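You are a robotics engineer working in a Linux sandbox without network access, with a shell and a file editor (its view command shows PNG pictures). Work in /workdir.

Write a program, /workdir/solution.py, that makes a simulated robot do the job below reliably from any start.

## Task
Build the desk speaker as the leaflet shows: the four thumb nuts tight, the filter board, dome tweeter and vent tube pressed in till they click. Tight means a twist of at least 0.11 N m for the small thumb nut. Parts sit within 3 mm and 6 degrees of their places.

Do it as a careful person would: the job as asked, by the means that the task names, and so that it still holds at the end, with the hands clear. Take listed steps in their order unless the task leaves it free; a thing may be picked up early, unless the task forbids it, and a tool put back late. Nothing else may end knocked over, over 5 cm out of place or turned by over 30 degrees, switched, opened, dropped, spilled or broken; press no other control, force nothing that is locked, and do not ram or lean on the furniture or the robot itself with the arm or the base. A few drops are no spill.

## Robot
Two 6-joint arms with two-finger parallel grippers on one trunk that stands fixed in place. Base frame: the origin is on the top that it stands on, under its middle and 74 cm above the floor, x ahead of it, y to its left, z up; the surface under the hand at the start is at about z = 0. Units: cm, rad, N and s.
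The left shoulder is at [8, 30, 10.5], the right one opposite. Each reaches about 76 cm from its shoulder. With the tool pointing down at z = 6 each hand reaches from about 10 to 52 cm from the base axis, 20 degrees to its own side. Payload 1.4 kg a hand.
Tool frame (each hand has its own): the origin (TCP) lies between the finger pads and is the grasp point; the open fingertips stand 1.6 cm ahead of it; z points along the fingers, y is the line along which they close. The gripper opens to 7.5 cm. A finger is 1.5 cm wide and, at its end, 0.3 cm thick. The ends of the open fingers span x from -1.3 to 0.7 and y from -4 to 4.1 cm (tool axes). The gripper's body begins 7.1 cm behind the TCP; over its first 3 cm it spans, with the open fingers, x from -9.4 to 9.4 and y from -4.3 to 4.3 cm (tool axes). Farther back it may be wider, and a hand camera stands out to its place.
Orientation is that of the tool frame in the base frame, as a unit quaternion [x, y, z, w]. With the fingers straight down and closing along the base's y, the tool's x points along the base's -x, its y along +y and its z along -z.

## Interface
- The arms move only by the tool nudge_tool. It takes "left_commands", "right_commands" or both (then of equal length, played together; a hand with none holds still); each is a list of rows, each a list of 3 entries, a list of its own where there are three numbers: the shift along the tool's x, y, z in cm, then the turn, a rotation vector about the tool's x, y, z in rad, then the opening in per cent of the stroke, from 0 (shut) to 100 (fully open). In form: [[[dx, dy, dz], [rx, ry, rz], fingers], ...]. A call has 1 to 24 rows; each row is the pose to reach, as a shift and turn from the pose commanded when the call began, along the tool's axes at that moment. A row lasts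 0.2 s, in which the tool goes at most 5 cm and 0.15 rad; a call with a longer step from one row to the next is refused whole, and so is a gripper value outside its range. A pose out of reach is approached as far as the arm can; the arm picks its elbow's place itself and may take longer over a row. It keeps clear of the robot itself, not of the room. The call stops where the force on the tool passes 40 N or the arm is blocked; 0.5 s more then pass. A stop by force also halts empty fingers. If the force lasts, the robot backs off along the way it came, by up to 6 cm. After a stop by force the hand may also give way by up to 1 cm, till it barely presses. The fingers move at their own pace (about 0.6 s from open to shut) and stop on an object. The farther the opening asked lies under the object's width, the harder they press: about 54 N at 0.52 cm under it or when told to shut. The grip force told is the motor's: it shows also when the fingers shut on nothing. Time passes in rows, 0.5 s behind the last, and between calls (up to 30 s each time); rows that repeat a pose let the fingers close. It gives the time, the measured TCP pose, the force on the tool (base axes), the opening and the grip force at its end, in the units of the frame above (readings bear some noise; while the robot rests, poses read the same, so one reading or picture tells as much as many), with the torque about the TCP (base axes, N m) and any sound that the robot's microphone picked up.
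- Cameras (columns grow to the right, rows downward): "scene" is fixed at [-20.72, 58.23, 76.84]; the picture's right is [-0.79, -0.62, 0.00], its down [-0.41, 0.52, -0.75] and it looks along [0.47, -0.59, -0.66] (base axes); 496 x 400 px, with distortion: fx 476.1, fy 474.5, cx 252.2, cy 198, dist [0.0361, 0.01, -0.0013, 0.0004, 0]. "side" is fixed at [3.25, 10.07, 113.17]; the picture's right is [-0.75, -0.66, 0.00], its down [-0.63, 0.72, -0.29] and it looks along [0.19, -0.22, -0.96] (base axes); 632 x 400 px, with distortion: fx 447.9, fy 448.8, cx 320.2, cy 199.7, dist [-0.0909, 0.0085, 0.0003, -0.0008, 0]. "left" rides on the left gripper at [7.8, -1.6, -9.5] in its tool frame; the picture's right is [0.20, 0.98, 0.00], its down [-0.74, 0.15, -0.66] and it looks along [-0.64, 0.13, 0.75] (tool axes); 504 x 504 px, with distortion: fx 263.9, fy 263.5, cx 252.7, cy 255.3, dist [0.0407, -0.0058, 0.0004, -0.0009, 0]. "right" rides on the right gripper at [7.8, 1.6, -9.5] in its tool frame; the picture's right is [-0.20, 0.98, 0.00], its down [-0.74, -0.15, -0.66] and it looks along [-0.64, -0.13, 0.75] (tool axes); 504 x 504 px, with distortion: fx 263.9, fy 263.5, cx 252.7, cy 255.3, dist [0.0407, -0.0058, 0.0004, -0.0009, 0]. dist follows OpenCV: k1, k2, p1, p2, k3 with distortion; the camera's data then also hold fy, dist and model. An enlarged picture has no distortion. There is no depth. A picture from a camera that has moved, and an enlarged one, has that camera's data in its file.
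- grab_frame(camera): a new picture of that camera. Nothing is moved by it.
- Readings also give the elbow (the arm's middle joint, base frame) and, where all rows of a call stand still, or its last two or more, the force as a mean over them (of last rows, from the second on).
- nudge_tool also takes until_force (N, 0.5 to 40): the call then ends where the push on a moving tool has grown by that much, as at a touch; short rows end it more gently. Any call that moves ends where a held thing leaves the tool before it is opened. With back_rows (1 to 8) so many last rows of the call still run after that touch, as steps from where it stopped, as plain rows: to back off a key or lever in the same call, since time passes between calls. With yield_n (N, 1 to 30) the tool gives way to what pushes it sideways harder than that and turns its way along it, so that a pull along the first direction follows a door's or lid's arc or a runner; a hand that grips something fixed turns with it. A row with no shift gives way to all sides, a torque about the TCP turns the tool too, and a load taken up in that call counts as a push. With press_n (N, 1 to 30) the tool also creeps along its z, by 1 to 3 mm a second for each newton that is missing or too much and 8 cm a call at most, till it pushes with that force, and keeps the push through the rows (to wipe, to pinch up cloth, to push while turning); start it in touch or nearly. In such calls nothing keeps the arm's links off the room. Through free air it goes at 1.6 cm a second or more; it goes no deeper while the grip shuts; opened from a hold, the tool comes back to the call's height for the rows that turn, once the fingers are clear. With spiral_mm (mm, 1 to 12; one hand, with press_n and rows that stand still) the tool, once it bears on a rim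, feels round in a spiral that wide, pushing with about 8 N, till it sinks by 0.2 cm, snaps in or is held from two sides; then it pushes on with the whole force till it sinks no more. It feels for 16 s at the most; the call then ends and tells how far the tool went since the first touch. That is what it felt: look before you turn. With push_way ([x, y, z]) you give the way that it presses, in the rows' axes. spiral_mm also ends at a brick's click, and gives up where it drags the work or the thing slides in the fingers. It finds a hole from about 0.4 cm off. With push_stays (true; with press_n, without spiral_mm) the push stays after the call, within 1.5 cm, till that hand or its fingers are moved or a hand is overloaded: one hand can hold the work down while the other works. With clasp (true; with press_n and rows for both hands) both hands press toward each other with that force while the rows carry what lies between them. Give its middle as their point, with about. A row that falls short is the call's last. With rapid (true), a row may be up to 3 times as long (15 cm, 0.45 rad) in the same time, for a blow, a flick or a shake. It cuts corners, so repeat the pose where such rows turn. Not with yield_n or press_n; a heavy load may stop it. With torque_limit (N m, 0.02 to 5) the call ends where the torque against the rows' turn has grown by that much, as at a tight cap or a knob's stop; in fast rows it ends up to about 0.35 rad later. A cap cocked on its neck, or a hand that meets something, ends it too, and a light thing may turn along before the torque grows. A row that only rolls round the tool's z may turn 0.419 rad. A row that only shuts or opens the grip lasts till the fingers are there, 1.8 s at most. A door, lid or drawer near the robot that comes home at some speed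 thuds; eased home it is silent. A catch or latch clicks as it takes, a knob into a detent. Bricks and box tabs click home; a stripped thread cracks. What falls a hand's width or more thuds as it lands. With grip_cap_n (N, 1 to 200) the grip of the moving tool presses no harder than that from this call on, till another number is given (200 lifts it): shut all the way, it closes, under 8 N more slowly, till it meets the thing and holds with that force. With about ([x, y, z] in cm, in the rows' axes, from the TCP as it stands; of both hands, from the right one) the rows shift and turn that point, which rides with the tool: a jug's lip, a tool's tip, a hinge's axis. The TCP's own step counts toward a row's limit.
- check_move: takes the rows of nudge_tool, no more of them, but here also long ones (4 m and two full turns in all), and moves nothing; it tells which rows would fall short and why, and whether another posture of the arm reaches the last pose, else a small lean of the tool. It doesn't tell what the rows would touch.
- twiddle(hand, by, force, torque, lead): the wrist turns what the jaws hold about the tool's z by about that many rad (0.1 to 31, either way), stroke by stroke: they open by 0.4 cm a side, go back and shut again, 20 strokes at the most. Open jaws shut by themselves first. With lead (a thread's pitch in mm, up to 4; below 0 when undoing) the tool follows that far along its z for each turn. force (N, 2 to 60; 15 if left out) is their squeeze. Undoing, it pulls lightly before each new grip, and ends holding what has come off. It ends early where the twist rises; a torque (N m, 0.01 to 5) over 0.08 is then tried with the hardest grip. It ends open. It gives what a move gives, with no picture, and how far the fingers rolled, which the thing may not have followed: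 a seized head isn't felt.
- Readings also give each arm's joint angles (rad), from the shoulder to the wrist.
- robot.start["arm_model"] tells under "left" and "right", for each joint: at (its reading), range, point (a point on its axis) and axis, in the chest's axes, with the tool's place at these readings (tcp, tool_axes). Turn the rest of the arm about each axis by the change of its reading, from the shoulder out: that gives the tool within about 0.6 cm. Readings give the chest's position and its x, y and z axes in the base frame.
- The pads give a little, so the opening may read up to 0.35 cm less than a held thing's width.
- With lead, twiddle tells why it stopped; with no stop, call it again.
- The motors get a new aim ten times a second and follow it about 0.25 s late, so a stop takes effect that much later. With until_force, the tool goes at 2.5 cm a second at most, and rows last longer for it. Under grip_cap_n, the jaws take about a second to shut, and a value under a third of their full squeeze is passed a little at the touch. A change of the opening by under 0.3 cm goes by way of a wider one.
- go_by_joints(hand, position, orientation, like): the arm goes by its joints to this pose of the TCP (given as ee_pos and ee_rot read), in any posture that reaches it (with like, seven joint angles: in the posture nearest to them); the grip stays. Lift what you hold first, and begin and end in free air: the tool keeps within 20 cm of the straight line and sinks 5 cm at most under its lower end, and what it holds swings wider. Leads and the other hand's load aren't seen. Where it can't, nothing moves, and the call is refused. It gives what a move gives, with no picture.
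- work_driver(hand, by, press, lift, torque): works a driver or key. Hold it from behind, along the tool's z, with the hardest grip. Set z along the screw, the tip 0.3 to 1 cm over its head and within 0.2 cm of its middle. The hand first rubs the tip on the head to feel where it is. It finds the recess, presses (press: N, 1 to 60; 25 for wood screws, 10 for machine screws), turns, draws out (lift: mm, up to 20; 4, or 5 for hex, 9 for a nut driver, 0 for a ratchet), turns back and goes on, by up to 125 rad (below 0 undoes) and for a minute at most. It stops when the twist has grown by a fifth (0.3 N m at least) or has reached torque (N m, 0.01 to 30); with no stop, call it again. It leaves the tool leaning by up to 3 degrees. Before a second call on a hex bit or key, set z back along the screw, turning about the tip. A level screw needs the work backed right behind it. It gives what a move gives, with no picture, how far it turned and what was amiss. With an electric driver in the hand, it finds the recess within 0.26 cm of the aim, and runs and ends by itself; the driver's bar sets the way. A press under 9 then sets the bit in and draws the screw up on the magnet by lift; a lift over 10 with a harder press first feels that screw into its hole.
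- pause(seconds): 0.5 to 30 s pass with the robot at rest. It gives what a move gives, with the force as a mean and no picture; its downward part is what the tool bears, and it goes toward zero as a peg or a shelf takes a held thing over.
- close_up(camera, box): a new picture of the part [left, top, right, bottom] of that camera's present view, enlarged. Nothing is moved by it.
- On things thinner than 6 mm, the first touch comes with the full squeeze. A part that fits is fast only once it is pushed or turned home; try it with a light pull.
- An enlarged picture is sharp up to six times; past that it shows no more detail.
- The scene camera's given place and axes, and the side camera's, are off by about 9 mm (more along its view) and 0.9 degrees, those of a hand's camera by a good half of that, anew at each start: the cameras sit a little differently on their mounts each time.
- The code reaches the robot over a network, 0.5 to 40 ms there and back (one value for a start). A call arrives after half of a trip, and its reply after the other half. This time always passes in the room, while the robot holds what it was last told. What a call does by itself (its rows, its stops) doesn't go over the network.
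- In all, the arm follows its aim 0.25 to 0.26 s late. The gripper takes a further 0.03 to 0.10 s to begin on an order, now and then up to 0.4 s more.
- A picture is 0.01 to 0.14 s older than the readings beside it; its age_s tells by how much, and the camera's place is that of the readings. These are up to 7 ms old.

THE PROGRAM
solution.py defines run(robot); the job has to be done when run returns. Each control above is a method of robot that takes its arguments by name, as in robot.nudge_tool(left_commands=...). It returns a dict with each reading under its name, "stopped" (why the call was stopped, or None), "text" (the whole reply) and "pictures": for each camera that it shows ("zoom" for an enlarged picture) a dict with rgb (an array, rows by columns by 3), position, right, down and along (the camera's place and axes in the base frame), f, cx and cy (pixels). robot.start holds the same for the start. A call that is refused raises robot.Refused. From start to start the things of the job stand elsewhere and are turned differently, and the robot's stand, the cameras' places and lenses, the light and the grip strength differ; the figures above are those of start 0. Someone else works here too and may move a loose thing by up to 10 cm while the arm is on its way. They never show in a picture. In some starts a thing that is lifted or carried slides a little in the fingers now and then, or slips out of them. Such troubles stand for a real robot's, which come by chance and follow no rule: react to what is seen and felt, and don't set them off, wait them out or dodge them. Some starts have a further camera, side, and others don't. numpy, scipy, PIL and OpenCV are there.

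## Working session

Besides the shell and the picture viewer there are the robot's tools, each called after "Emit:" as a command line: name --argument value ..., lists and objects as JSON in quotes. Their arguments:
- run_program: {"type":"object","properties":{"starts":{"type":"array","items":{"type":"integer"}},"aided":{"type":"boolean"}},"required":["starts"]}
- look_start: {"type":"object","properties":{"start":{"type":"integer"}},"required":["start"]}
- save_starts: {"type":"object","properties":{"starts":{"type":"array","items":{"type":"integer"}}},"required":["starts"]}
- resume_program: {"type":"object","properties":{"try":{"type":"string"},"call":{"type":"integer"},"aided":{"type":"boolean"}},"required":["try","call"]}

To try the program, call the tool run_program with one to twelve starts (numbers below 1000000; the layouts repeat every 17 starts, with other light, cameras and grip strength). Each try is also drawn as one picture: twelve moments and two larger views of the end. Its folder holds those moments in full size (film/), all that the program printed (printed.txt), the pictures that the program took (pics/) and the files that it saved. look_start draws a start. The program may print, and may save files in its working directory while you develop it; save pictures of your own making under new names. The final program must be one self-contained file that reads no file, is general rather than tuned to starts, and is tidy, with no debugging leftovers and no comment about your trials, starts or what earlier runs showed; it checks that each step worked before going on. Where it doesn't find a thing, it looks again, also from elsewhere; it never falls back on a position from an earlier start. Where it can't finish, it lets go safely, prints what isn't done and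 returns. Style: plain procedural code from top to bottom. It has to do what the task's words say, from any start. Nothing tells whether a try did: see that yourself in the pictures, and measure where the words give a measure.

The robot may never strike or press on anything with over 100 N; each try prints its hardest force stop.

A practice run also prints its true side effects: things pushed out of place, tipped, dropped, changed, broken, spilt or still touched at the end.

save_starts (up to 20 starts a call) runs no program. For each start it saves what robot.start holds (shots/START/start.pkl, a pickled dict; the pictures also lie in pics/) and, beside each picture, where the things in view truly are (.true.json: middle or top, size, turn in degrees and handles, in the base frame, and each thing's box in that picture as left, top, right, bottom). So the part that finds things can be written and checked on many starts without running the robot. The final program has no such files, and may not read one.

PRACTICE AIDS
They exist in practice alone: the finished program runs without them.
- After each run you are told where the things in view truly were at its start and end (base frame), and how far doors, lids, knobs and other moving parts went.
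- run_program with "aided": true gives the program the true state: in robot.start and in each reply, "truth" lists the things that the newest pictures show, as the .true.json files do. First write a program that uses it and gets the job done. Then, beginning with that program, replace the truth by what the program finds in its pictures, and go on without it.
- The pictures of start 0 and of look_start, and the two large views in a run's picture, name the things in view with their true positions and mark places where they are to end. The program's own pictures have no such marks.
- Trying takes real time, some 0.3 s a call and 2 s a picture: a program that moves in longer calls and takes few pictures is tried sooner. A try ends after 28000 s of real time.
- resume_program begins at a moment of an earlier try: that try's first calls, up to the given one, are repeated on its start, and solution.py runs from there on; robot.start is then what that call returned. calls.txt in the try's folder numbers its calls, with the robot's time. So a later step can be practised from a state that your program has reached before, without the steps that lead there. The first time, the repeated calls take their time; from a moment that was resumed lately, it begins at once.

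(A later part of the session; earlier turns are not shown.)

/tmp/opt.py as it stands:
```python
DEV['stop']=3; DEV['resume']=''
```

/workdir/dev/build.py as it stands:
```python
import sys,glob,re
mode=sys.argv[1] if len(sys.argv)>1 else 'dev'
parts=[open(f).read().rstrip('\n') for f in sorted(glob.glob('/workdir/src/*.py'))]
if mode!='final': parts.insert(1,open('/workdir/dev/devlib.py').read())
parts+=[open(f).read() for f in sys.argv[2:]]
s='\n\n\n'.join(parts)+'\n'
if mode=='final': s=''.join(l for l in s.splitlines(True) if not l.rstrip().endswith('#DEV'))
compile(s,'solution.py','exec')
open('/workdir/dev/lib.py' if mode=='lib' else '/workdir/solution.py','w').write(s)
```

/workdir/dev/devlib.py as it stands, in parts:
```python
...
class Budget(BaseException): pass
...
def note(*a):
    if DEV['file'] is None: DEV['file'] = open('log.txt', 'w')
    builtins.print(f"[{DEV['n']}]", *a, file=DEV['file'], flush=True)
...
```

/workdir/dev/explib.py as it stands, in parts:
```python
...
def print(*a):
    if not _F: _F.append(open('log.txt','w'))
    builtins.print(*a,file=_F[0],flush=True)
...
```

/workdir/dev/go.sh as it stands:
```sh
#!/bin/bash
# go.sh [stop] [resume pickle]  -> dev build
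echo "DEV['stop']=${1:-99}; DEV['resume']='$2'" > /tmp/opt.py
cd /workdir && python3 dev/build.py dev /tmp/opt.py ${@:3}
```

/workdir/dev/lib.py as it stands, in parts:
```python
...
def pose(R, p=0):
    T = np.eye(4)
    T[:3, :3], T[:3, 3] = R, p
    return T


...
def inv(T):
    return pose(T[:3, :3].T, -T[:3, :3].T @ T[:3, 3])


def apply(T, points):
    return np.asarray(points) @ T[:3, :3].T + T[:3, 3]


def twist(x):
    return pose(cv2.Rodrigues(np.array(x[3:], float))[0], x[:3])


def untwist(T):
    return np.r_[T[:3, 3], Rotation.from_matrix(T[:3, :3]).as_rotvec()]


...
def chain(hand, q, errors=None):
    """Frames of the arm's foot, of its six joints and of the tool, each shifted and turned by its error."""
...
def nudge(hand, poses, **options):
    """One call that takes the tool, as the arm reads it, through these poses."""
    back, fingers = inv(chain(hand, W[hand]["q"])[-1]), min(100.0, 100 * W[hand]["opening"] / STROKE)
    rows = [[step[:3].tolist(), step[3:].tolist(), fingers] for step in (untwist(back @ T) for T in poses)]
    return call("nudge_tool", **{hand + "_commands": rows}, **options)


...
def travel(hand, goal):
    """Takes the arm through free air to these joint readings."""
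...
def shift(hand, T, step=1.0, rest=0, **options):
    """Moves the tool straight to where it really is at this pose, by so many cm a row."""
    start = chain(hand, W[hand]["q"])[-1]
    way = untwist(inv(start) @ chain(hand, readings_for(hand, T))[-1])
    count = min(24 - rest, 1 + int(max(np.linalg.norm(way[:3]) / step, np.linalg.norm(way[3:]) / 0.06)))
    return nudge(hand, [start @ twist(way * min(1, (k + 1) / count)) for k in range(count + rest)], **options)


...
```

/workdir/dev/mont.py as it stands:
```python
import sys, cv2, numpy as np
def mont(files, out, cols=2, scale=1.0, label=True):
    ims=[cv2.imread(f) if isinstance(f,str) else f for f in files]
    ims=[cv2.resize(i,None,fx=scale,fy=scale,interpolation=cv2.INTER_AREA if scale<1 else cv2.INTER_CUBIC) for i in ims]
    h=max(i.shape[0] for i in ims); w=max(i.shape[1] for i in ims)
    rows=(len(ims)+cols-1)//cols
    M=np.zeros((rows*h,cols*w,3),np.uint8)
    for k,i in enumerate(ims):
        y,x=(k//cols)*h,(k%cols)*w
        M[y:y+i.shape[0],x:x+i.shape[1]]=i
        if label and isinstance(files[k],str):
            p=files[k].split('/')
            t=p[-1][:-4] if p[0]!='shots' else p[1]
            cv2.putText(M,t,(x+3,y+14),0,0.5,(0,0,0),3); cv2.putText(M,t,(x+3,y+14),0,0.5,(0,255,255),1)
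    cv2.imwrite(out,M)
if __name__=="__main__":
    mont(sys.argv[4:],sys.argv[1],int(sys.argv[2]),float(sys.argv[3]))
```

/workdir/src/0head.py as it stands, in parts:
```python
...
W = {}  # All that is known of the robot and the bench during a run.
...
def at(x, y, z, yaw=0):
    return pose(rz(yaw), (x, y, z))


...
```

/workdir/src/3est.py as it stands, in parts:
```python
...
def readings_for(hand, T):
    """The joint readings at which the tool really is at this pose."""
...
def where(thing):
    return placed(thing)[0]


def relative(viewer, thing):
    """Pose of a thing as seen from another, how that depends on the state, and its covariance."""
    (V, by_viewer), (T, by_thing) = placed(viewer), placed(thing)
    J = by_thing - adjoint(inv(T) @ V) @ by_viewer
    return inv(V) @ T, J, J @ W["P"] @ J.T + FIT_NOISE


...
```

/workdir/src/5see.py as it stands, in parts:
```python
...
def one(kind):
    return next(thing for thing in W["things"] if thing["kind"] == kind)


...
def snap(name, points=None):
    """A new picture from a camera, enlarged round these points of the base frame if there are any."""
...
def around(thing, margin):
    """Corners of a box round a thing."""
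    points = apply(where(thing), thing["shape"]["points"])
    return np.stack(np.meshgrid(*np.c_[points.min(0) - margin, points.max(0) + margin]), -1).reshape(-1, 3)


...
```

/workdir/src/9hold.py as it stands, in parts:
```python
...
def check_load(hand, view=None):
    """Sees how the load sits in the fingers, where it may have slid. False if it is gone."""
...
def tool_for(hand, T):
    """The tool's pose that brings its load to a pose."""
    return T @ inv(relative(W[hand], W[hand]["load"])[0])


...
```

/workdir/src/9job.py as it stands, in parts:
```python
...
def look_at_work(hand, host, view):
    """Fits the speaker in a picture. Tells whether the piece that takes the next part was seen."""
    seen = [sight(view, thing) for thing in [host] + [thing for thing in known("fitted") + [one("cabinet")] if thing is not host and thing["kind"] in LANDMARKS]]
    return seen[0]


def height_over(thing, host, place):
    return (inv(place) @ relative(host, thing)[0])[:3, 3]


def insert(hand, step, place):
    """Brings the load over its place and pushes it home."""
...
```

```bash
cd /workdir; python3 dev/build.py lib; cat > /tmp/a.py <<'EOF'
import sys,pickle; sys.path.insert(0,'/workdir/dev')
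from lib import *
np.set_printoptions(precision=2,suppress=True,sign=' ',floatmode='fixed')
C=pickle.load(open(sys.argv[1]+'/calls.pkl','rb')); h='right'
def P(r): return pose(Rotation.from_quat(r[h+'_ee_rot']).as_matrix(), r[h+'_ee_pos'])
cmd=None;last=None
for n,(name,a,r) in enumerate(C,1):
    if 'time' in r and h+'_ee_pos' in r:
        M=P(r)
        if h+'_commands' in a and cmd is not None:
            row=a[h+'_commands'][-1]; cmd=cmd@twist(np.r_[row[0],row[1]])
        if cmd is None or 'now the measured' in r['text']: cmd=M
        if n>26: print(n,len(a.get(h+'_commands',[])),'moved',M[:3,3]-last[:3,3],'cmd-meas',cmd[:3,3]-M[:3,3],np.degrees(untwist(inv(M)@cmd)[3:]),'t',r['time'])
        last=M
    elif n>26:
        p=list(r['pictures'].values())[0]
        print(n,'   pic: cam drift',np.array(p['position'])-apply(last,(7.8,1.62,-9.48)), p.get('age_s'))
print(C[49][2]['text']); print(C[77][2]['text']); print(C[28][2])
EOF
python3 /tmp/a.py runs/008_start3
```

```text
27 19 moved [15.15 -9.63 -4.15] cmd-meas [ 0.22  0.03  0.08] [ 0.22 -0.46  0.15] t 55.1
28 19 moved [ 14.51 -18.08  -9.94] cmd-meas [ 0.04 -0.06 -0.37] [ 0.56 -0.04  0.06] t 59.4
29    pic: cam drift [ 0.08  0.03 -0.03] 0.035
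30 2 moved [-0.66 -0.83 -1.19] cmd-meas [-0.04 -0.15 -0.28] [ 0.36 -0.09 -0.19] t 60.8
31 3 moved [ 0.04 -0.60 -2.23] cmd-meas [-0.04 -0.07 -0.29] [ 0.46 -0.09 -0.04] t 61.9
32    pic: cam drift [ 0.09  0.02  0.02] 0.042
33 1 moved [-0.02  0.10 -0.69] cmd-meas [ 0.00 -0.06 -0.33] [ 0.24  0.10 -0.01] t 62.7
34 1 moved [ 0.01  0.06 -0.09] cmd-meas [ 0.03 -0.04 -0.29] [ 0.03  0.29 -0.15] t 63.5
35 2 moved [ 0.01 -0.03 -0.04] cmd-meas [ 0.02 -0.01 -0.25] [ 0.12  0.21 -0.09] t 64.6
36 6 moved [-0.20 -0.03  3.11] cmd-meas [ 0.20 -0.00  0.66] [-0.74  0.03  0.10] t 66.3
37    pic: cam drift [ 0.09 -0.00  0.02] 0.026
38 18 moved [-12.07  20.52   6.37] cmd-meas [-0.06  0.22  0.37] [-0.71 -0.53 -0.38] t 70.7
39 18 moved [-18.00  10.82  -0.02] cmd-meas [-0.09  0.24 -0.04] [-0.33 -0.02 -0.28] t 74.8
40    pic: cam drift [ 0.09  0.05 -0.01] 0.045
41 1 moved [-0.15  0.10 -0.60] cmd-meas [-0.03  0.36  0.21] [-0.31 -0.44 -0.01] t 76.3
42 1 moved [ 0.07  0.30  0.30] cmd-meas [-0.04  0.19  0.15] [-0.22 -0.33  0.12] t 77.1
43 9 moved [-0.08  0.22 -5.95] cmd-meas [-0.07  0.09 -0.06] [-0.29 -0.04  0.17] t 79.4
44    pic: cam drift [ 0.08  0.05  0.04] 0.045
45 1 moved [-0.08 -0.25 -0.56] cmd-meas [-0.01  0.16  0.05] [-0.18 -0.10  0.15] t 81.6
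46 1 moved [ 0.01 -0.03 -0.08] cmd-meas [ 0.05  0.26  0.23] [-0.32 -0.45 -0.07] t 82.3
47 1 moved [ 0.04  0.14  0.15] cmd-meas [ 0.08  0.23  0.29] [-0.07 -0.64 -0.15] t 83.0
48 1 moved [ 0.11  0.07  0.04] cmd-meas [ 0.02  0.13  0.33] [-0.22 -0.68 -0.17] t 83.9
49 1 moved [-0.04  0.00  0.02] cmd-meas [ 0.02  0.05  0.35] [-0.17 -0.60 -0.25] t 84.6
50 3 moved [-0.04 -0.01 -0.75] cmd-meas [ 0.00  0.00  0.00] [ 0.00  0.00  0.00] t 87.8
51 2 moved [ 0.00  0.05  0.01] cmd-meas [ 0.00 -0.05 -0.01] [ 0.18  0.14 -0.03] t 88.7
52 9 moved [ 0.13 -0.35  6.49] cmd-meas [-0.01  0.05  0.52] [ 0.12 -0.35 -0.11] t 91.0
53    pic: cam drift [ 0.07  0.05  0.01] 0.052
54 12 moved [ 19.66 -21.02   2.84] cmd-meas [ 0.15 -0.10  0.16] [ 0.35  0.20  0.20] t 94.7
55 12 moved [  9.06 -29.71  -8.48] cmd-meas [ 0.08 -0.16  0.02] [ 0.08  0.27  0.01] t 97.7
56    pic: cam drift [ 0.10 -0.00  0.03] 0.053
57 4 moved [-0.07  0.00 -2.33] cmd-meas [ 0.04 -0.02 -0.19] [-0.00  0.16 -0.19] t 99.2
58    pic: cam drift [ 0.09  0.04 -0.01] 0.042
59 1 moved [ 0.06  0.13 -0.99] cmd-meas [-0.01  0.01 -0.08] [-0.12  0.11 -0.38] t 100.2
60 1 moved [-0.20  0.12 -0.32] cmd-meas [ 0.18 -0.02  0.35] [-0.29 -0.32 -0.18] t 100.9
61 1 moved [ 0.11  0.04  0.22] cmd-meas [ 0.25 -0.07  0.55] [-0.21 -0.60 -0.02] t 101.6
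62 1 moved [ 0.12 -0.06  0.22] cmd-meas [ 0.20 -0.02  0.52] [-0.05 -0.67  0.18] t 102.4
63 2 moved [ 0.08 -0.02  0.06] cmd-meas [ 0.12 -0.00  0.46] [-0.00 -0.33 -0.05] t 103.5
64 6 moved [-0.15  0.06  3.88] cmd-meas [ 0.22 -0.00  0.59] [-0.03 -0.45 -0.17] t 105.2
65    pic: cam drift [ 0.09  0.01 -0.00] 0.035
66 15 moved [-5.99 27.05  6.71] cmd-meas [ 0.02  0.03  0.37] [-0.04 -0.58 -0.31] t 109.0
67 15 moved [-24.90  12.89  -1.90] cmd-meas [ 0.07  0.00 -0.10] [ 0.05  0.55 -0.29] t 112.5
68    pic: cam drift [ 0.06  0.06 -0.01] 0.024
69 1 moved [ 0.03  0.03 -0.55] cmd-meas [ 0.14  0.03  0.24] [-0.17 -0.08 -0.15] t 113.5
70 1 moved [ 0.15  0.03  0.16] cmd-meas [ 0.08  0.01  0.44] [-0.24 -0.46 -0.02] t 114.2
71 7 moved [-0.04  0.26 -3.78] cmd-meas [ 0.04 -0.10 -0.10] [-0.13  0.03  0.24] t 116.1
72    pic: cam drift [ 0.08  0.03  0.01] 0.05
73 1 moved [-0.10 -0.12 -0.87] cmd-meas [ 0.04 -0.09  0.02] [-0.14  0.14  0.12] t 117.2
74 1 moved [ 0.03 -0.03  0.01] cmd-meas [ 0.01 -0.04  0.13] [ 0.02  0.11 -0.09] t 117.9
75 1 moved [-0.05  0.03  0.01] cmd-meas [ 0.04 -0.03  0.23] [ 0.08  0.17 -0.24] t 118.7
76 1 moved [-0.02 -0.02  0.01] cmd-meas [ 0.07  0.02  0.32] [ 0.16  0.26 -0.07] t 119.4
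77 1 moved [ 0.07  0.00  0.15] cmd-meas [ 0.01  0.05  0.26] [ 0.22  0.27 -0.06] t 120.1
78 3 moved [-0.06  0.26 -2.40] cmd-meas [ 0.07 -0.21  2.66] [-0.53 -0.85 -0.60] t 138.9
79 2 moved [ 0.18  0.52 -0.40] cmd-meas [-0.11 -0.73  3.06] [-0.10  0.07 -1.03] t 139.8
80 9 moved [ 0.10 -0.11  5.91] cmd-meas [-0.06 -0.89  4.17] [ 0.01 -0.33 -0.21] t 142.2
81    pic: cam drift [ 0.08  0.05  0.02] 0.04
82 16 moved [ 16.06 -13.89   0.54] cmd-meas [-0.02 -0.99  3.70] [ 0.18  0.39  0.20] t 146.5
83    pic: cam drift [ 0.09  0.05  0.03] 0.031
84 4 moved [ 0.01 -0.02 -2.94] cmd-meas [-0.13 -1.04  3.62] [ 0.24  0.26  0.12] t 148.1
85    pic: cam drift [ 0.10  0.01 -0.01] 0.023
86 1 moved [-0.16 -0.08 -0.84] cmd-meas [-0.07 -1.03  3.71] [ 0.45 -0.04  0.08] t 148.9
87 1 moved [-0.02 -0.04 -0.04] cmd-meas [ 0.03 -0.98  3.83] [ 0.16 -0.30  0.14] t 149.6
88 1 moved [ 0.10  0.03  0.03] cmd-meas [ 0.02 -0.94  3.93] [-0.07 -0.32  0.09] t 150.3
89 1 moved [ 0.00 -0.01  0.03] cmd-meas [-0.01 -0.88  3.99] [-0.36 -0.35  0.08] t 151.1
90 2 moved [ 0.00 -0.01  0.00] cmd-meas [-0.01 -0.87  3.99] [-0.13 -0.35 -0.04] t 152.2
91 6 moved [-0.04 -0.02  3.81] cmd-meas [-0.01 -0.93  4.20] [-0.13 -0.36 -0.03] t 153.9
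92    pic: cam drift [ 0.12  0.03 -0.02] 0.053
93 16 moved [-14.30  19.20   4.82] cmd-meas [-0.01 -0.70  3.83] [-0.40 -0.03  0.10] t 157.9
94    pic: cam drift [ 0.08  0.04  0.00] 0.028
95 2 moved [ 0.10  0.54 -0.72] cmd-meas [-0.19 -0.89  3.69] [ 0.13  0.32 -0.10] t 159.0
96    pic: cam drift [ 0.11  0.06 -0.02] 0.028
97 1 moved [-0.17 -0.09 -0.39] cmd-meas [-0.24 -0.96  3.74] [-0.00  0.11 -0.11] t 159.9
98 1 moved [-0.02 -0.07 -0.09] cmd-meas [-0.27 -0.96  3.86] [-0.16  0.01 -0.06] t 160.7
99 1 moved [-0.15  0.02 -0.02] cmd-meas [-0.15 -0.97  4.01] [-0.34  0.09 -0.13] t 161.4
100 1 moved [ 0.07 -0.06  0.00] cmd-meas [-0.09 -0.93  4.15] [-0.60  0.06 -0.17] t 162.1
101 1 moved [ 0.07  0.07  0.20] cmd-meas [-0.06 -0.97  4.08] [-0.60 -0.04 -0.20] t 162.8
102 3 moved [-0.10  0.18 -0.46] cmd-meas [ 0.04 -1.15  4.54] [ 2.28 -1.03  0.31] t 180.6
103 2 moved [-0.06 -0.08 -1.14] cmd-meas [ 0.10 -1.07  5.68] [ 0.85 -0.51  0.93] t 181.7
104 9 moved [ 0.07 -0.12  6.37] cmd-meas [ 0.11 -1.10  6.30] [ 0.15 -0.64  0.02] t 184.1
105    pic: cam drift [ 0.08  0.04 -0.00] 0.054
time: 87.8
left_ee_pos: [28.72, 49.94, 26.33]
left_ee_rot: [-0.305, 0.901, 0.121, 0.282]
left_ft_force: [0.5, -1.3, -0.3]
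left_mean force: [0.55, 0.19, 0.46]
left_moment: [0.0, -0.02, 0.02]
left_finger_gap: 2.49
left_grasp_force: 0.1
left_joint angles: [-0.703, -0.171, 0.0, 1.492, 1.197, 1.587, -0.056]
left_elbow: [3.93, 28.06, 36.06]
right_ee_pos: [15.69, 4.03, 4.73]
right_ee_rot: [-0.593, 0.784, 0.122, 0.137]
right_ft_force: [1.2, 1.8, -0.4]
right_mean force: [-0.53, -2.52, 7.49]
right_moment: [-0.26, 0.22, 0.02]
right_finger_gap: 4.71
right_grasp_force: 58.2
right_joint angles: [1.278, 0.183, 0.0, 1.939, 0.651, 1.534, -0.01]
right_elbow: [8.21, -23.65, 36.34]
right joints allow a turn about the tool's z of: [2.094, -2.094]
the right tool went since the first touch: [0.03, 0.0, -0.08]
chest position: [-0.01, -0.01, 10.49]
chest axes: [[1.0, 0.0, 0.0], [0.0, 1.0, 0.0], [0.0, 0.0, 1.0]]
heard: snap
stopped in row 3 (right hand): it sank and bears again, or is held from two sides; the commanded pose is now the measured one
time: 138.9
left_ee_pos: [28.71, 49.94, 26.34]
left_ee_rot: [-0.305, 0.901, 0.121, 0.282]
left_ft_force: [0.2, 0.3, -0.2]
left_mean force: [-0.02, -0.08, -0.01]
left_moment: [-0.03, 0.02, 0.0]
left_finger_gap: 2.49
left_grasp_force: 0.0
left_joint angles: [-0.705, -0.171, 0.0, 1.492, 1.197, 1.587, -0.056]
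left_elbow: [3.93, 28.06, 36.06]
right_ee_pos: [13.61, -6.35, 3.88]
right_ee_rot: [-0.599, 0.8, 0.019, 0.029]
right_ft_force: [-1.1, -4.6, 9.6]
right_mean force: [-0.15, -0.8, 8.75]
right_moment: [0.18, 0.13, 0.1]
right_finger_gap: 5.24
right_grasp_force: 57.1
right_joint angles: [1.264, 0.072, 0.0, 2.091, 0.909, 1.573, -0.021]
right_elbow: [6.9, -26.08, 36.62]
right joints allow a turn about the tool's z of: [2.094, -2.094]
the right tool went since the first touch: [-0.03, 0.01, 0.03]
chest position: [-0.01, -0.01, 10.49]
chest axes: [[1.0, 0.0, 0.0], [0.0, 1.0, 0.0], [0.0, 0.0, 1.0]]
{'stopped': None, 'text': '2.02 times; it has an f, cx and cy of its own', '2.02 times; it has an f, cx and cy of its own': '', 'truth': [{'name': 'desk speaker cabinet', 'centre': [16.0, -3.7, 3.6], 'size': [23.0, 14.0, 7.2], 'yaw': 78.0, 'tilt': 0, 'foot_top_z': [0.0, 7.2]}, {'name': 'damping ring', 'centre': [44.5, -46.1, 1.1], 'size': [5.4, 5.4, 2.2], 'yaw': -172.0, 'tilt': 0, 'foot_top_z': [0.0, 2.2]}, {'name': 'window brace', 'centre': [30.0, -20.5, 3.6], 'size': [0.9, 11.5, 5.9], 'yaw': -90.0, 'tilt': 0, 'foot_top_z': [0.6, 6.5]}, {'name': 'walnut dowel', 'centre': [44.0, -12.2, 1.5], 'size': [0.8, 0.8, 3.0], 'yaw': 20.0, 'tilt': 0, 'foot_top_z': [0.0, 3.0]}, {'name': 'walnut dowel', 'centre': [37.3, -12.9, 1.5], 'size': [0.8, 0.8, 3.0], 'yaw': -56.0, 'tilt': 0, 'foot_top_z': [0.0, 3.0]}, {'name': 'walnut dowel', 'centre': [29.9, 10.7, 1.5], 'size': [0.8, 0.8, 3.0], 'yaw': 64.0, 'tilt': 0, 'foot_top_z': [0.0, 3.0]}, {'name': 'walnut dowel', 'centre': [41.2, -14.1, 1.5], 'size': [0.8, 0.8, 3.0], 'yaw': 101.0, 'tilt': 0, 'foot_top_z': [0.0, 3.0]}, {'name': 'front baffle', 'centre': [43.0, 28.7, 2.5], 'size': [23.0, 14.0, 2.6], 'yaw': -90.0, 'tilt': 0, 'foot_top_z': [1.2, 3.8]}, {'name':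 'bass driver', 'centre': [17.2, 18.8, 3.5], 'size': [11.0, 11.0, 7.0], 'yaw': -108.0, 'tilt': 0, 'foot_top_z': [0.0, 7.0]}, {'name': 'filter board', 'centre': [45.7, -27.9, 1.3], 'size': [4.0, 5.6, 2.6], 'yaw': -76.0, 'tilt': 0, 'foot_top_z': [0.0, 2.6]}, {'name': 'small thumb nut', 'centre': [44.1, -40.5, 0.7], 'size': [1.8, 1.8, 1.4], 'yaw': 162.0, 'tilt': 0, 'foot_top_z': [0.0, 1.4]}, {'name': 'small thumb nut', 'centre': [31.1, -37.1, 0.7], 'size': [1.8, 1.8, 1.4], 'yaw': 29.0, 'tilt': 0, 'foot_top_z': [0.0, 1.4]}, {'name': 'small thumb nut', 'centre': [25.1, -43.8, 0.7], 'size': [1.8, 1.8, 1.4], 'yaw': 62.0, 'tilt': 0, 'foot_top_z': [0.0, 1.4]}, {'name': 'small thumb nut', 'centre': [31.2, -7.8, 0.7], 'size': [1.8, 1.8, 1.4], 'yaw': -4.0, 'tilt': 0, 'foot_top_z': [0.0, 1.4]}, {'name': 'dome tweeter', 'centre': [24.0, 34.3, 1.4], 'size': [5.2, 5.2, 2.7], 'yaw': 14.0, 'tilt': 0, 'foot_top_z': [0.0, 2.7]}, {'name': 'bass vent tube', 'centre': [45.9, -3.6, 2.3], 'size': [4.0, 4.0, 4.5], 'yaw': 136.0, 'tilt': 0, 'foot_top_z': [0.0, 4.5]}], 'pictures': {'zoom': {'position': array([ 45.74, -16.36,  13.96]), 'right': array([ 0.99, -0.01,  0.16]), 'down': array([-0.14, -0.56,  0.82]), 'along': array([ 0.09, -0.83, -0.55]), 'f': 533.9, 'cx': 297.4, 'cy': 395.1, 'age_s': 0.035}}}
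```

```bash
cd /workdir; ls runs/008_start3/pics | grep png | tail -16 | tr '\n' ' '; python3 dev/mont.py dev/v/a.png 3 1 runs/008_start3/f027.jpg $(ls runs/008_start3/pics/*.png | tail -2 | head -1) runs/008_start3/f028.jpg runs/008_start3/f015.jpg runs/008_start3/f016.jpg runs/008_start3/f021.jpg
```

```text
046_zoom.png 050_right.png 055_zoom.png 066_zoom.png 070_zoom.png 072_zoom.png 080_zoom.png 084_right.png 089_zoom.png 099_zoom.png 102_zoom.png 104_zoom.png 111_zoom.png 114_right.png 116_zoom.png 126_zoom.png 
```

View /workdir/dev/v/a.png

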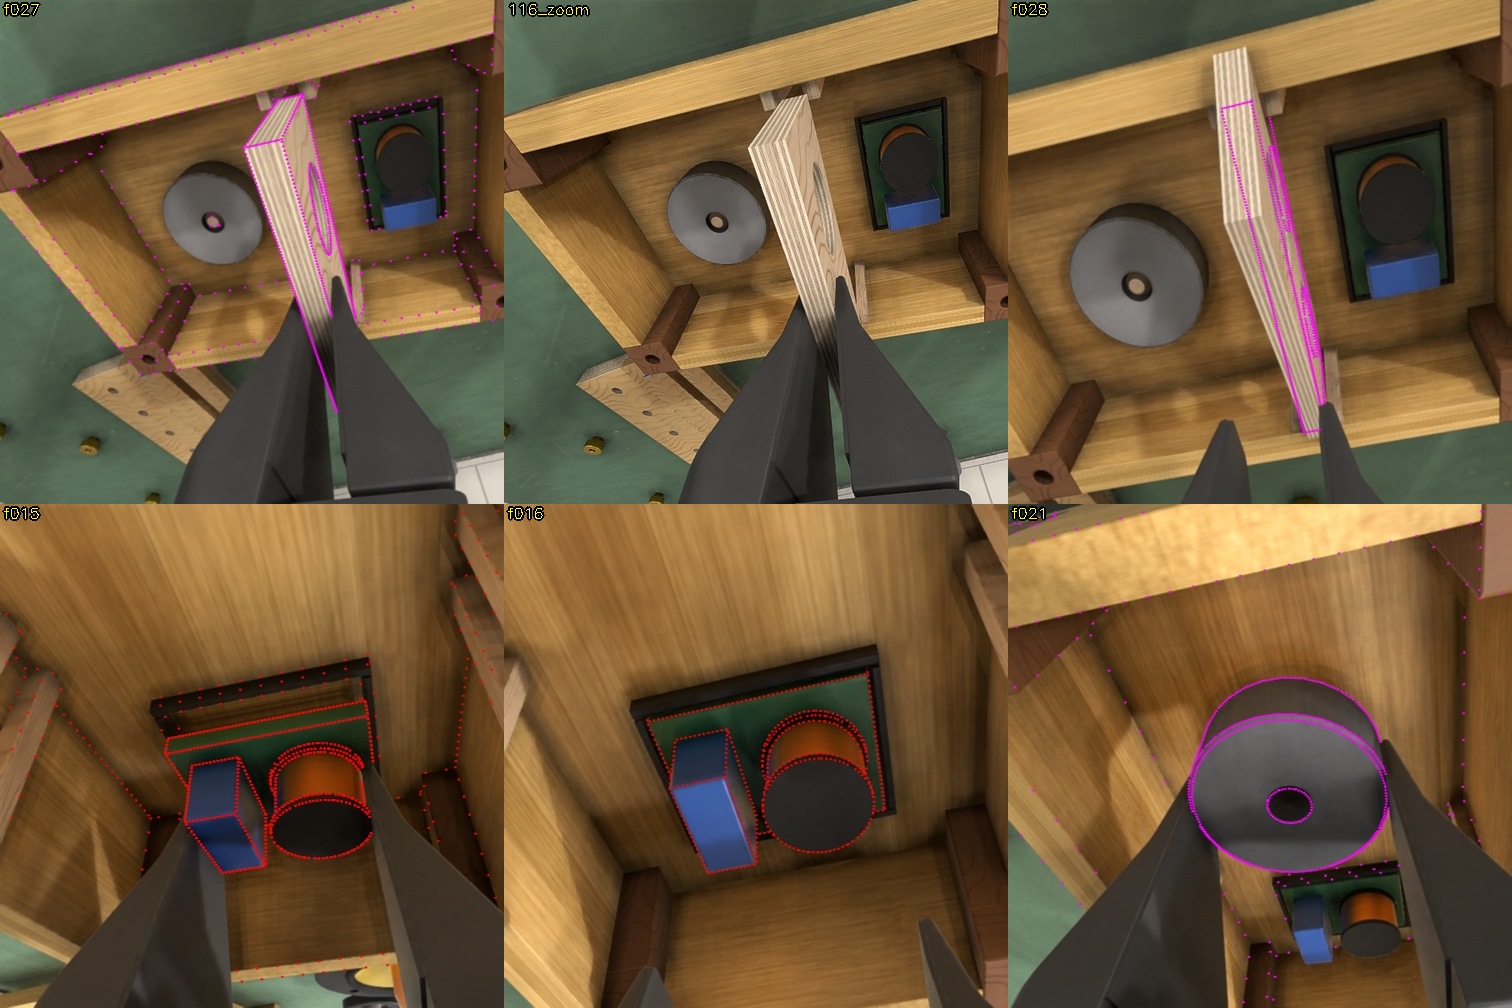

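```bash
cd /workdir; cat > /tmp/x1.py <<'EOF'
def dithered(hand, T, amp, per, count):
    q = readings_for(hand, T)
    A = amp * np.array([1, 1.5, 1.3, 1.3, 1, 1]) * [1, 1, -1, 1, 1, 1]
    seq = [(-1) ** k * (1 - k / count) for k in range(count) for _ in range(per)] + [0, 0]
    return nudge(hand, [chain(hand, q + A * s)[-1] for s in seq])
def insert(hand, step, place):
    kind, host, _, high, entry, force = step
    arm, thing, host = W[hand], W[hand]["load"], one(host)
    def aim(height, dx=0, dy=0): return tool_for(hand, where(host) @ at(dx, dy, height) @ place)
    travel(hand, readings_for(hand, aim(high+0.5)))
    view = snap(hand); look_at_work(hand, host, view); check_load(hand, view)
    view = snap(hand, around(thing, 1.5)); look_at_work(hand, host, view); check_load(hand, view)
    rng = np.random.default_rng(1)
    for name, f in (('plain', lambda T: shift(hand, T, rest=1)), ('d .008 1 8', lambda T: dithered(hand, T, .008, 1, 8)), ('d .016 1 8', lambda T: dithered(hand, T, .016, 1, 8)), ('d .008 2 6', lambda T: dithered(hand, T, .008, 2, 6)), ('d .012 1 16', lambda T: dithered(hand, T, .012, 1, 16))):
        E = []
        for k in range(7):
            d = rng.uniform(-.25, .25, 3); T = aim(high + 0.5 + d[2], d[0], d[1]); f(T)
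            e = untwist(inv(T) @ where(arm)); E.append(np.r_[height_over(thing, host, place) - (d[0], d[1], high + .5 + d[2]), np.degrees(e[3:])])
        note('METHOD', name, 'rms', np.sqrt(np.mean(np.square(E[1:]), 0)), '\n', np.array(E))
    for k in range(16):
        d = rng.uniform(-.16, .16, 2) * [(1, .2), (.2, 1)][k % 2]
        shift(hand, aim(entry + 0.4, *d)); shift(hand, aim(entry + 0.3, *d), rest=1)
        b = height_over(thing, host, place); yaw = np.degrees(untwist(inv(place) @ relative(host, thing)[0])[3:])
        r = shift(hand, aim(entry - 1.0, *d), 0.2)
        note('PROBE', 'before', b, yaw, 'after', height_over(thing, host, place), r['right_ft_force'])
        shift(hand, aim(entry + 0.6, *d), 0.4)
        if k % 4 == 3: view = snap(hand, around(thing, 1.5)); look_at_work(hand, host, view); check_load(hand, view)
    raise Budget()
EOF
dev/go.sh 3 /workdir/runs/008_start3/ck2.pkl /tmp/x1.py
```

```text
(no output)
```

Emit:
resume_program --try "008_start3" --call 81 --aided true

```text
start 3: the program crashed; ended at 324 s after 114 calls; force stops 0; side effects: sp brace is still touched; picture: runs/009_start3/film.png
truly, at the start (base frame, cm): desk speaker cabinet middle [16.0, -3.7, 3.6], turned 78.0 degrees; damping ring middle [44.5, -46.1, 1.1], turned -172.0 degrees; window brace middle [30.0, -20.5, 3.6], turned -90.0 degrees; walnut dowel middle [44.0, -12.2, 1.5], turned 20.0 degrees; walnut dowel middle [37.3, -12.9, 1.5], turned -56.0 degrees; walnut dowel middle [29.9, 10.7, 1.5], turned 64.0 degrees; walnut dowel middle [41.2, -14.1, 1.5], turned 101.0 degrees; front baffle middle [43.0, 28.7, 2.5], turned -90.0 degrees; bass driver middle [17.2, 18.8, 3.5], turned -108.0 degrees; filter board middle [45.7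, -27.9, 1.3], turned -76.0 degrees; small thumb nut middle [44.1, -40.5, 0.7], turned 162.0 degrees; small thumb nut middle [31.1, -37.1, 0.7], turned 29.0 degrees; small thumb nut middle [25.1, -43.8, 0.7], turned 62.0 degrees; small thumb nut middle [31.2, -7.8, 0.7], turned -4.0 degrees; dome tweeter middle [24.0, 34.3, 1.4], turned 14.0 degrees; bass vent tube middle [45.9, -3.6, 2.3], turned 136.0 degrees
truly, at the end (base frame, cm): desk speaker cabinet middle [16.0, -3.6, 3.6], turned 78.0 degrees; damping ring middle [15.0, -8.1, 2.3], turned -81.0 degrees; window brace middle [16.2, -1.9, 10.1], turned -102.0 degrees; walnut dowel middle [29.9, 10.7, 1.5], turned 64.0 degrees; front baffle middle [43.0, 28.7, 2.5], turned -90.0 degrees; bass driver middle [17.2, 18.8, 3.5], turned -108.0 degrees; filter board middle [17.3, 2.4, 2.5], turned 77.0 degrees; small thumb nut middle [44.1, -40.5, 0.7], turned 162.0 degrees; small thumb nut middle [31.1, -37.1, 0.7], turned 29.0 degrees; small thumb nut middle [25.1, -43.8, 0.7], turned 62.0 degrees; small thumb nut middle [31.2, -7.8, 0.7], turned -4.0 degrees; dome tweeter middle [24.0, 34.3, 1.4], turned 14.0 degrees; bass vent tube middle [45.9, -3.6, 2.3], turned 136.0 degrees; leaflet middle [61.5, -0.1, 13.3], turned -90.0 degrees
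Traceback (most recent call last):
  File "solution.py", line 1445, in run
    if k >= DEV["stop"] or not do_step(step): break  #DEV
                               ~~~~~~~^^^^^^
  File "solution.py", line 1429, in do_step
    elif insert(way["hand"], step, place):
         ~~~~~~^^^^^^^^^^^^^^^^^^^^^^^^^^
  File "solution.py", line 1481, in insert
    raise Budget()
<run_path>.Budget
```

```bash
cd /workdir; grep -A7 METHOD runs/009_start3/log.txt | grep -v "nudge" | cut -c1-200; grep -E "PROBE|fit " runs/009_start3/log.txt | cut -c1-200
```

```text
[99] METHOD plain rms [0.35 0.18 0.07 0.25 0.14 0.22] 
 [[ 0.02 -0.37  0.03  0.25 -0.13  0.33]
 [-0.5   0.07 -0.16  0.23 -0.11  0.13]
 [-0.43  0.04  0.02  0.04 -0.01 -0.38]
 [ 0.41 -0.22 -0.01  0.13  0.26 -0.21]
 [ 0.27 -0.27  0.03 -0.09  0.18  0.21]
 [ 0.21  0.12 -0.01 -0.14  0.07  0.18]
 [ 0.08  0.25  0.04 -0.53 -0.02  0.08]]
--
[106] METHOD d .008 1 8 rms [0.33 0.19 0.03 0.14 0.07 0.13] 
 [[ 0.19  0.18 -0.05  0.52 -0.13 -0.02]
 [-0.41 -0.11  0.05  0.01 -0.01 -0.08]
 [ 0.21  0.19 -0.01  0.05  0.01 -0.14]
 [-0.06  0.37  0.04 -0.22  0.15 -0.06]
 [-0.24  0.04 -0.04  0.2  -0.    0.26]
 [ 0.5  -0.1  -0.02  0.02 -0.06 -0.05]
 [ 0.35 -0.15  0.02 -0.16 -0.01 -0.04]]
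--
[113] METHOD d .016 1 8 rms [0.3  0.28 0.02 0.09 0.08 0.09] 
 [[-0.13  0.24 -0.01  0.04 -0.14 -0.02]
 [ 0.1  -0.02  0.02 -0.01  0.03 -0.16]
 [ 0.33 -0.26 -0.01  0.12  0.02  0.11]
 [-0.3   0.25 -0.01 -0.02 -0.03 -0.02]
 [ 0.34  0.37  0.02 -0.14  0.07 -0.03]
 [-0.4  -0.26 -0.01 -0.04  0.09  0.05]
 [ 0.18  0.39  0.02  0.08 -0.14 -0.09]]
--
[120] METHOD d .008 2 6 rms [0.36 0.24 0.03 0.09 0.13 0.12] 
 [[-0.19 -0.21  0.03 -0.09  0.09  0.18]
 [ 0.25 -0.16 -0.05  0.14 -0.01  0.01]
 [-0.42  0.26 -0.   -0.05 -0.08  0.04]
 [-0.45  0.08  0.02  0.03  0.12  0.09]
 [ 0.47 -0.06 -0.02 -0.02 -0.26 -0.25]
 [-0.28 -0.37 -0.04  0.03  0.12  0.13]
 [ 0.22 -0.33  0.03 -0.16 -0.02 -0.01]]
--
[127] METHOD d .012 1 16 rms [0.34 0.21 0.02 0.1  0.05 0.15] 
 [[-0.26  0.3   0.02  0.22  0.03 -0.11]
 [ 0.33  0.12  0.    0.    0.   -0.08]
 [-0.18  0.37 -0.    0.03  0.03  0.09]
 [ 0.41  0.26  0.03 -0.16 -0.05  0.13]
 [ 0.43 -0.06 -0.02  0.07  0.02  0.03]
 [-0.2  -0.15  0.01  0.03  0.11  0.05]
 [-0.39 -0.13  0.03 -0.16 -0.02 -0.31]]
[83] fit right pic23 brace loose share 0.95 col 1.00 part 0.97 px 15099 m0 1.00 blur 7.0 d [-0.04 -0.08  0.07] [ 0.1 -0.1  0.1]
[85] fit right pic24 brace loose share 0.89 col 0.99 part 0.96 px 23672 m0 1.00 blur 2.1 d [ 0.07 -0.03  0.01] [-0.1 -0.1 -0.1]
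[89] fit right pic25 brace held share 0.88 col 1.00 part 0.80 px 17890 m0 1.00 blur 4.0 d [ 0.04 -0.01  0.02] [-0.1 -0.6 -0. ]
[91] fit right pic26 cabinet loose share 0.83 col 0.99 part 0.81 px 62392 m0 0.99 blur 1.8 d [ 0.07  0.06 -0.03] [0. 0. 0.]
[91] fit right pic26 brace held share 0.84 col 0.98 part 0.80 px 6332 m0 0.98 blur 0.9 d [ 0.01 -0.01  0.02] [-0.  -0.1 -0. ]
[92] fit right pic27 cabinet loose share 0.85 col 0.98 part 0.71 px 109666 m0 0.98 blur 0.6 d [ 0.   -0.01 -0.01] [-0.   0.1  0. ]
[92] fit right pic27 brace held share 0.82 col 0.96 part 0.80 px 12572 m0 0.96 blur 1.3 d [-0.01  0.    0.01] [ 0.  0. -0.]
[130] PROBE before [ 0.05 -0.05  6.36] [-0.07 -0.24 -0.11] after [ 0.01 -0.17  5.94] [0.4, 1.4, 6.1]
[134] PROBE before [-0.01  0.03  6.18] [ 0.54 -0.19 -0.02] after [-0.01 -0.01  5.07] [0.3, 2.2, 1.6]
[138] PROBE before [ 0.15 -0.09  6.39] [-0.13 -0.18  0.18] after [ 0.18 -0.26  5.9 ] [1.9, 0.2, 7.7]
[142] PROBE before [-0.15  0.27  6.29] [ 0.55 -0.08 -0.03] after [-0.2   0.24  5.92] [0.3, 0.0, 4.4]
[144] fit right pic28 cabinet loose share 0.84 col 0.97 part 0.65 px 112395 m0 0.96 blur 1.8 d [-0.06  0.01 -0.02] [0.1 0.1 0. ]
[144] fit right pic28 brace held share 0.83 col 0.96 part 0.80 px 12625 m0 0.96 blur 1.3 d [-0.02 -0.01  0.01] [-0.   0.2 -0.1]
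[147] PROBE before [ 0.04 -0.08  6.17] [-0.37 -0.66 -0.04] after [-0.13 -0.12  5.98] [1.2, 0.8, 6.4]
[151] PROBE before [-0.03 -0.03  6.3 ] [-0.15  0.1   0.06] after [-0.04 -0.07  5.97] [1.9, 1.3, 7.0]
[155] PROBE before [0.05 0.18 6.26] [ 0.48 -0.35 -0.38] after [-0.03  0.18  5.94] [0.4, 0.4, 7.6]
[159] PROBE before [-0.01  0.    6.23] [-0.05 -0.41  0.15] after [-0.03 -0.06  5.08] [1.5, 2.3, 1.2]
[161] fit right pic29 cabinet loose share 0.85 col 0.97 part 0.64 px 106821 m0 0.97 blur 1.4 d [-0.01  0.01  0.04] [-0.  0.  0.]
[161] fit right pic29 brace held share 0.83 col 0.96 part 0.79 px 12774 m0 0.96 blur 1.3 d [-0.01  0.    0.01] [ 0.1  0.  -0. ]
[164] PROBE before [-0.2  -0.06  6.6 ] [-0.    0.39 -0.02] after [-0.16 -0.19  5.92] [2.5, 1.4, 7.2]
[168] PROBE before [0.09 0.1  6.15] [ 0.23 -0.63  0.03] after [0.01 0.05 5.97] [0.3, 0.4, 6.7]
[172] PROBE before [-0.04 -0.06  6.2 ] [-0.36 -0.15  0.18] after [ 0.04 -0.15  5.94] [0.7, 1.7, 4.5]
[176] PROBE before [0.01 0.14 6.24] [ 0.25 -0.18  0.1 ] after [-0.04  0.13  5.97] [0.7, 1.0, 6.7]
[178] fit right pic30 cabinet loose share 0.84 col 0.97 part 0.64 px 111577 m0 0.98 blur 1.4 d [ 0.01  0.05 -0.03] [0.  0.  0.1]
[178] fit right pic30 brace held share 0.84 col 0.96 part 0.80 px 12863 m0 0.96 blur 1.3 d [-0.   -0.01  0.  ] [-0.1 -0.  -0. ]
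[181] PROBE before [0.11 0.01 6.13] [-0.34 -0.43 -0.25] after [-0.02  0.01  5.28] [0.9, 0.4, 0.5]
[185] PROBE before [-0.03 -0.16  6.46] [0.04 0.13 0.2 ] after [-0.05 -0.28  5.96] [1.3, 0.8, 5.7]
[189] PROBE before [-0.12  0.11  6.17] [ 0.29 -0.65 -0.06] after [0.03 0.1  5.1 ] [1.5, 1.7, 0.9]
[193] PROBE before [-0.   -0.05  6.39] [0.01 0.14 0.07] after [ 0.02 -0.2   5.99] [2.3, 1.2, 6.1]
[195] fit right pic31 cabinet loose share 0.84 col 0.98 part 0.64 px 108602 m0 0.98 blur 1.3 d [ 0.02 -0.   -0.02] [-0.1  0.   0.1]
[195] fit right pic31 brace held share 0.84 col 0.97 part 0.80 px 12833 m0 0.97 blur 1.3 d [-0. -0.  0.] [-0.  0.  0.]
```

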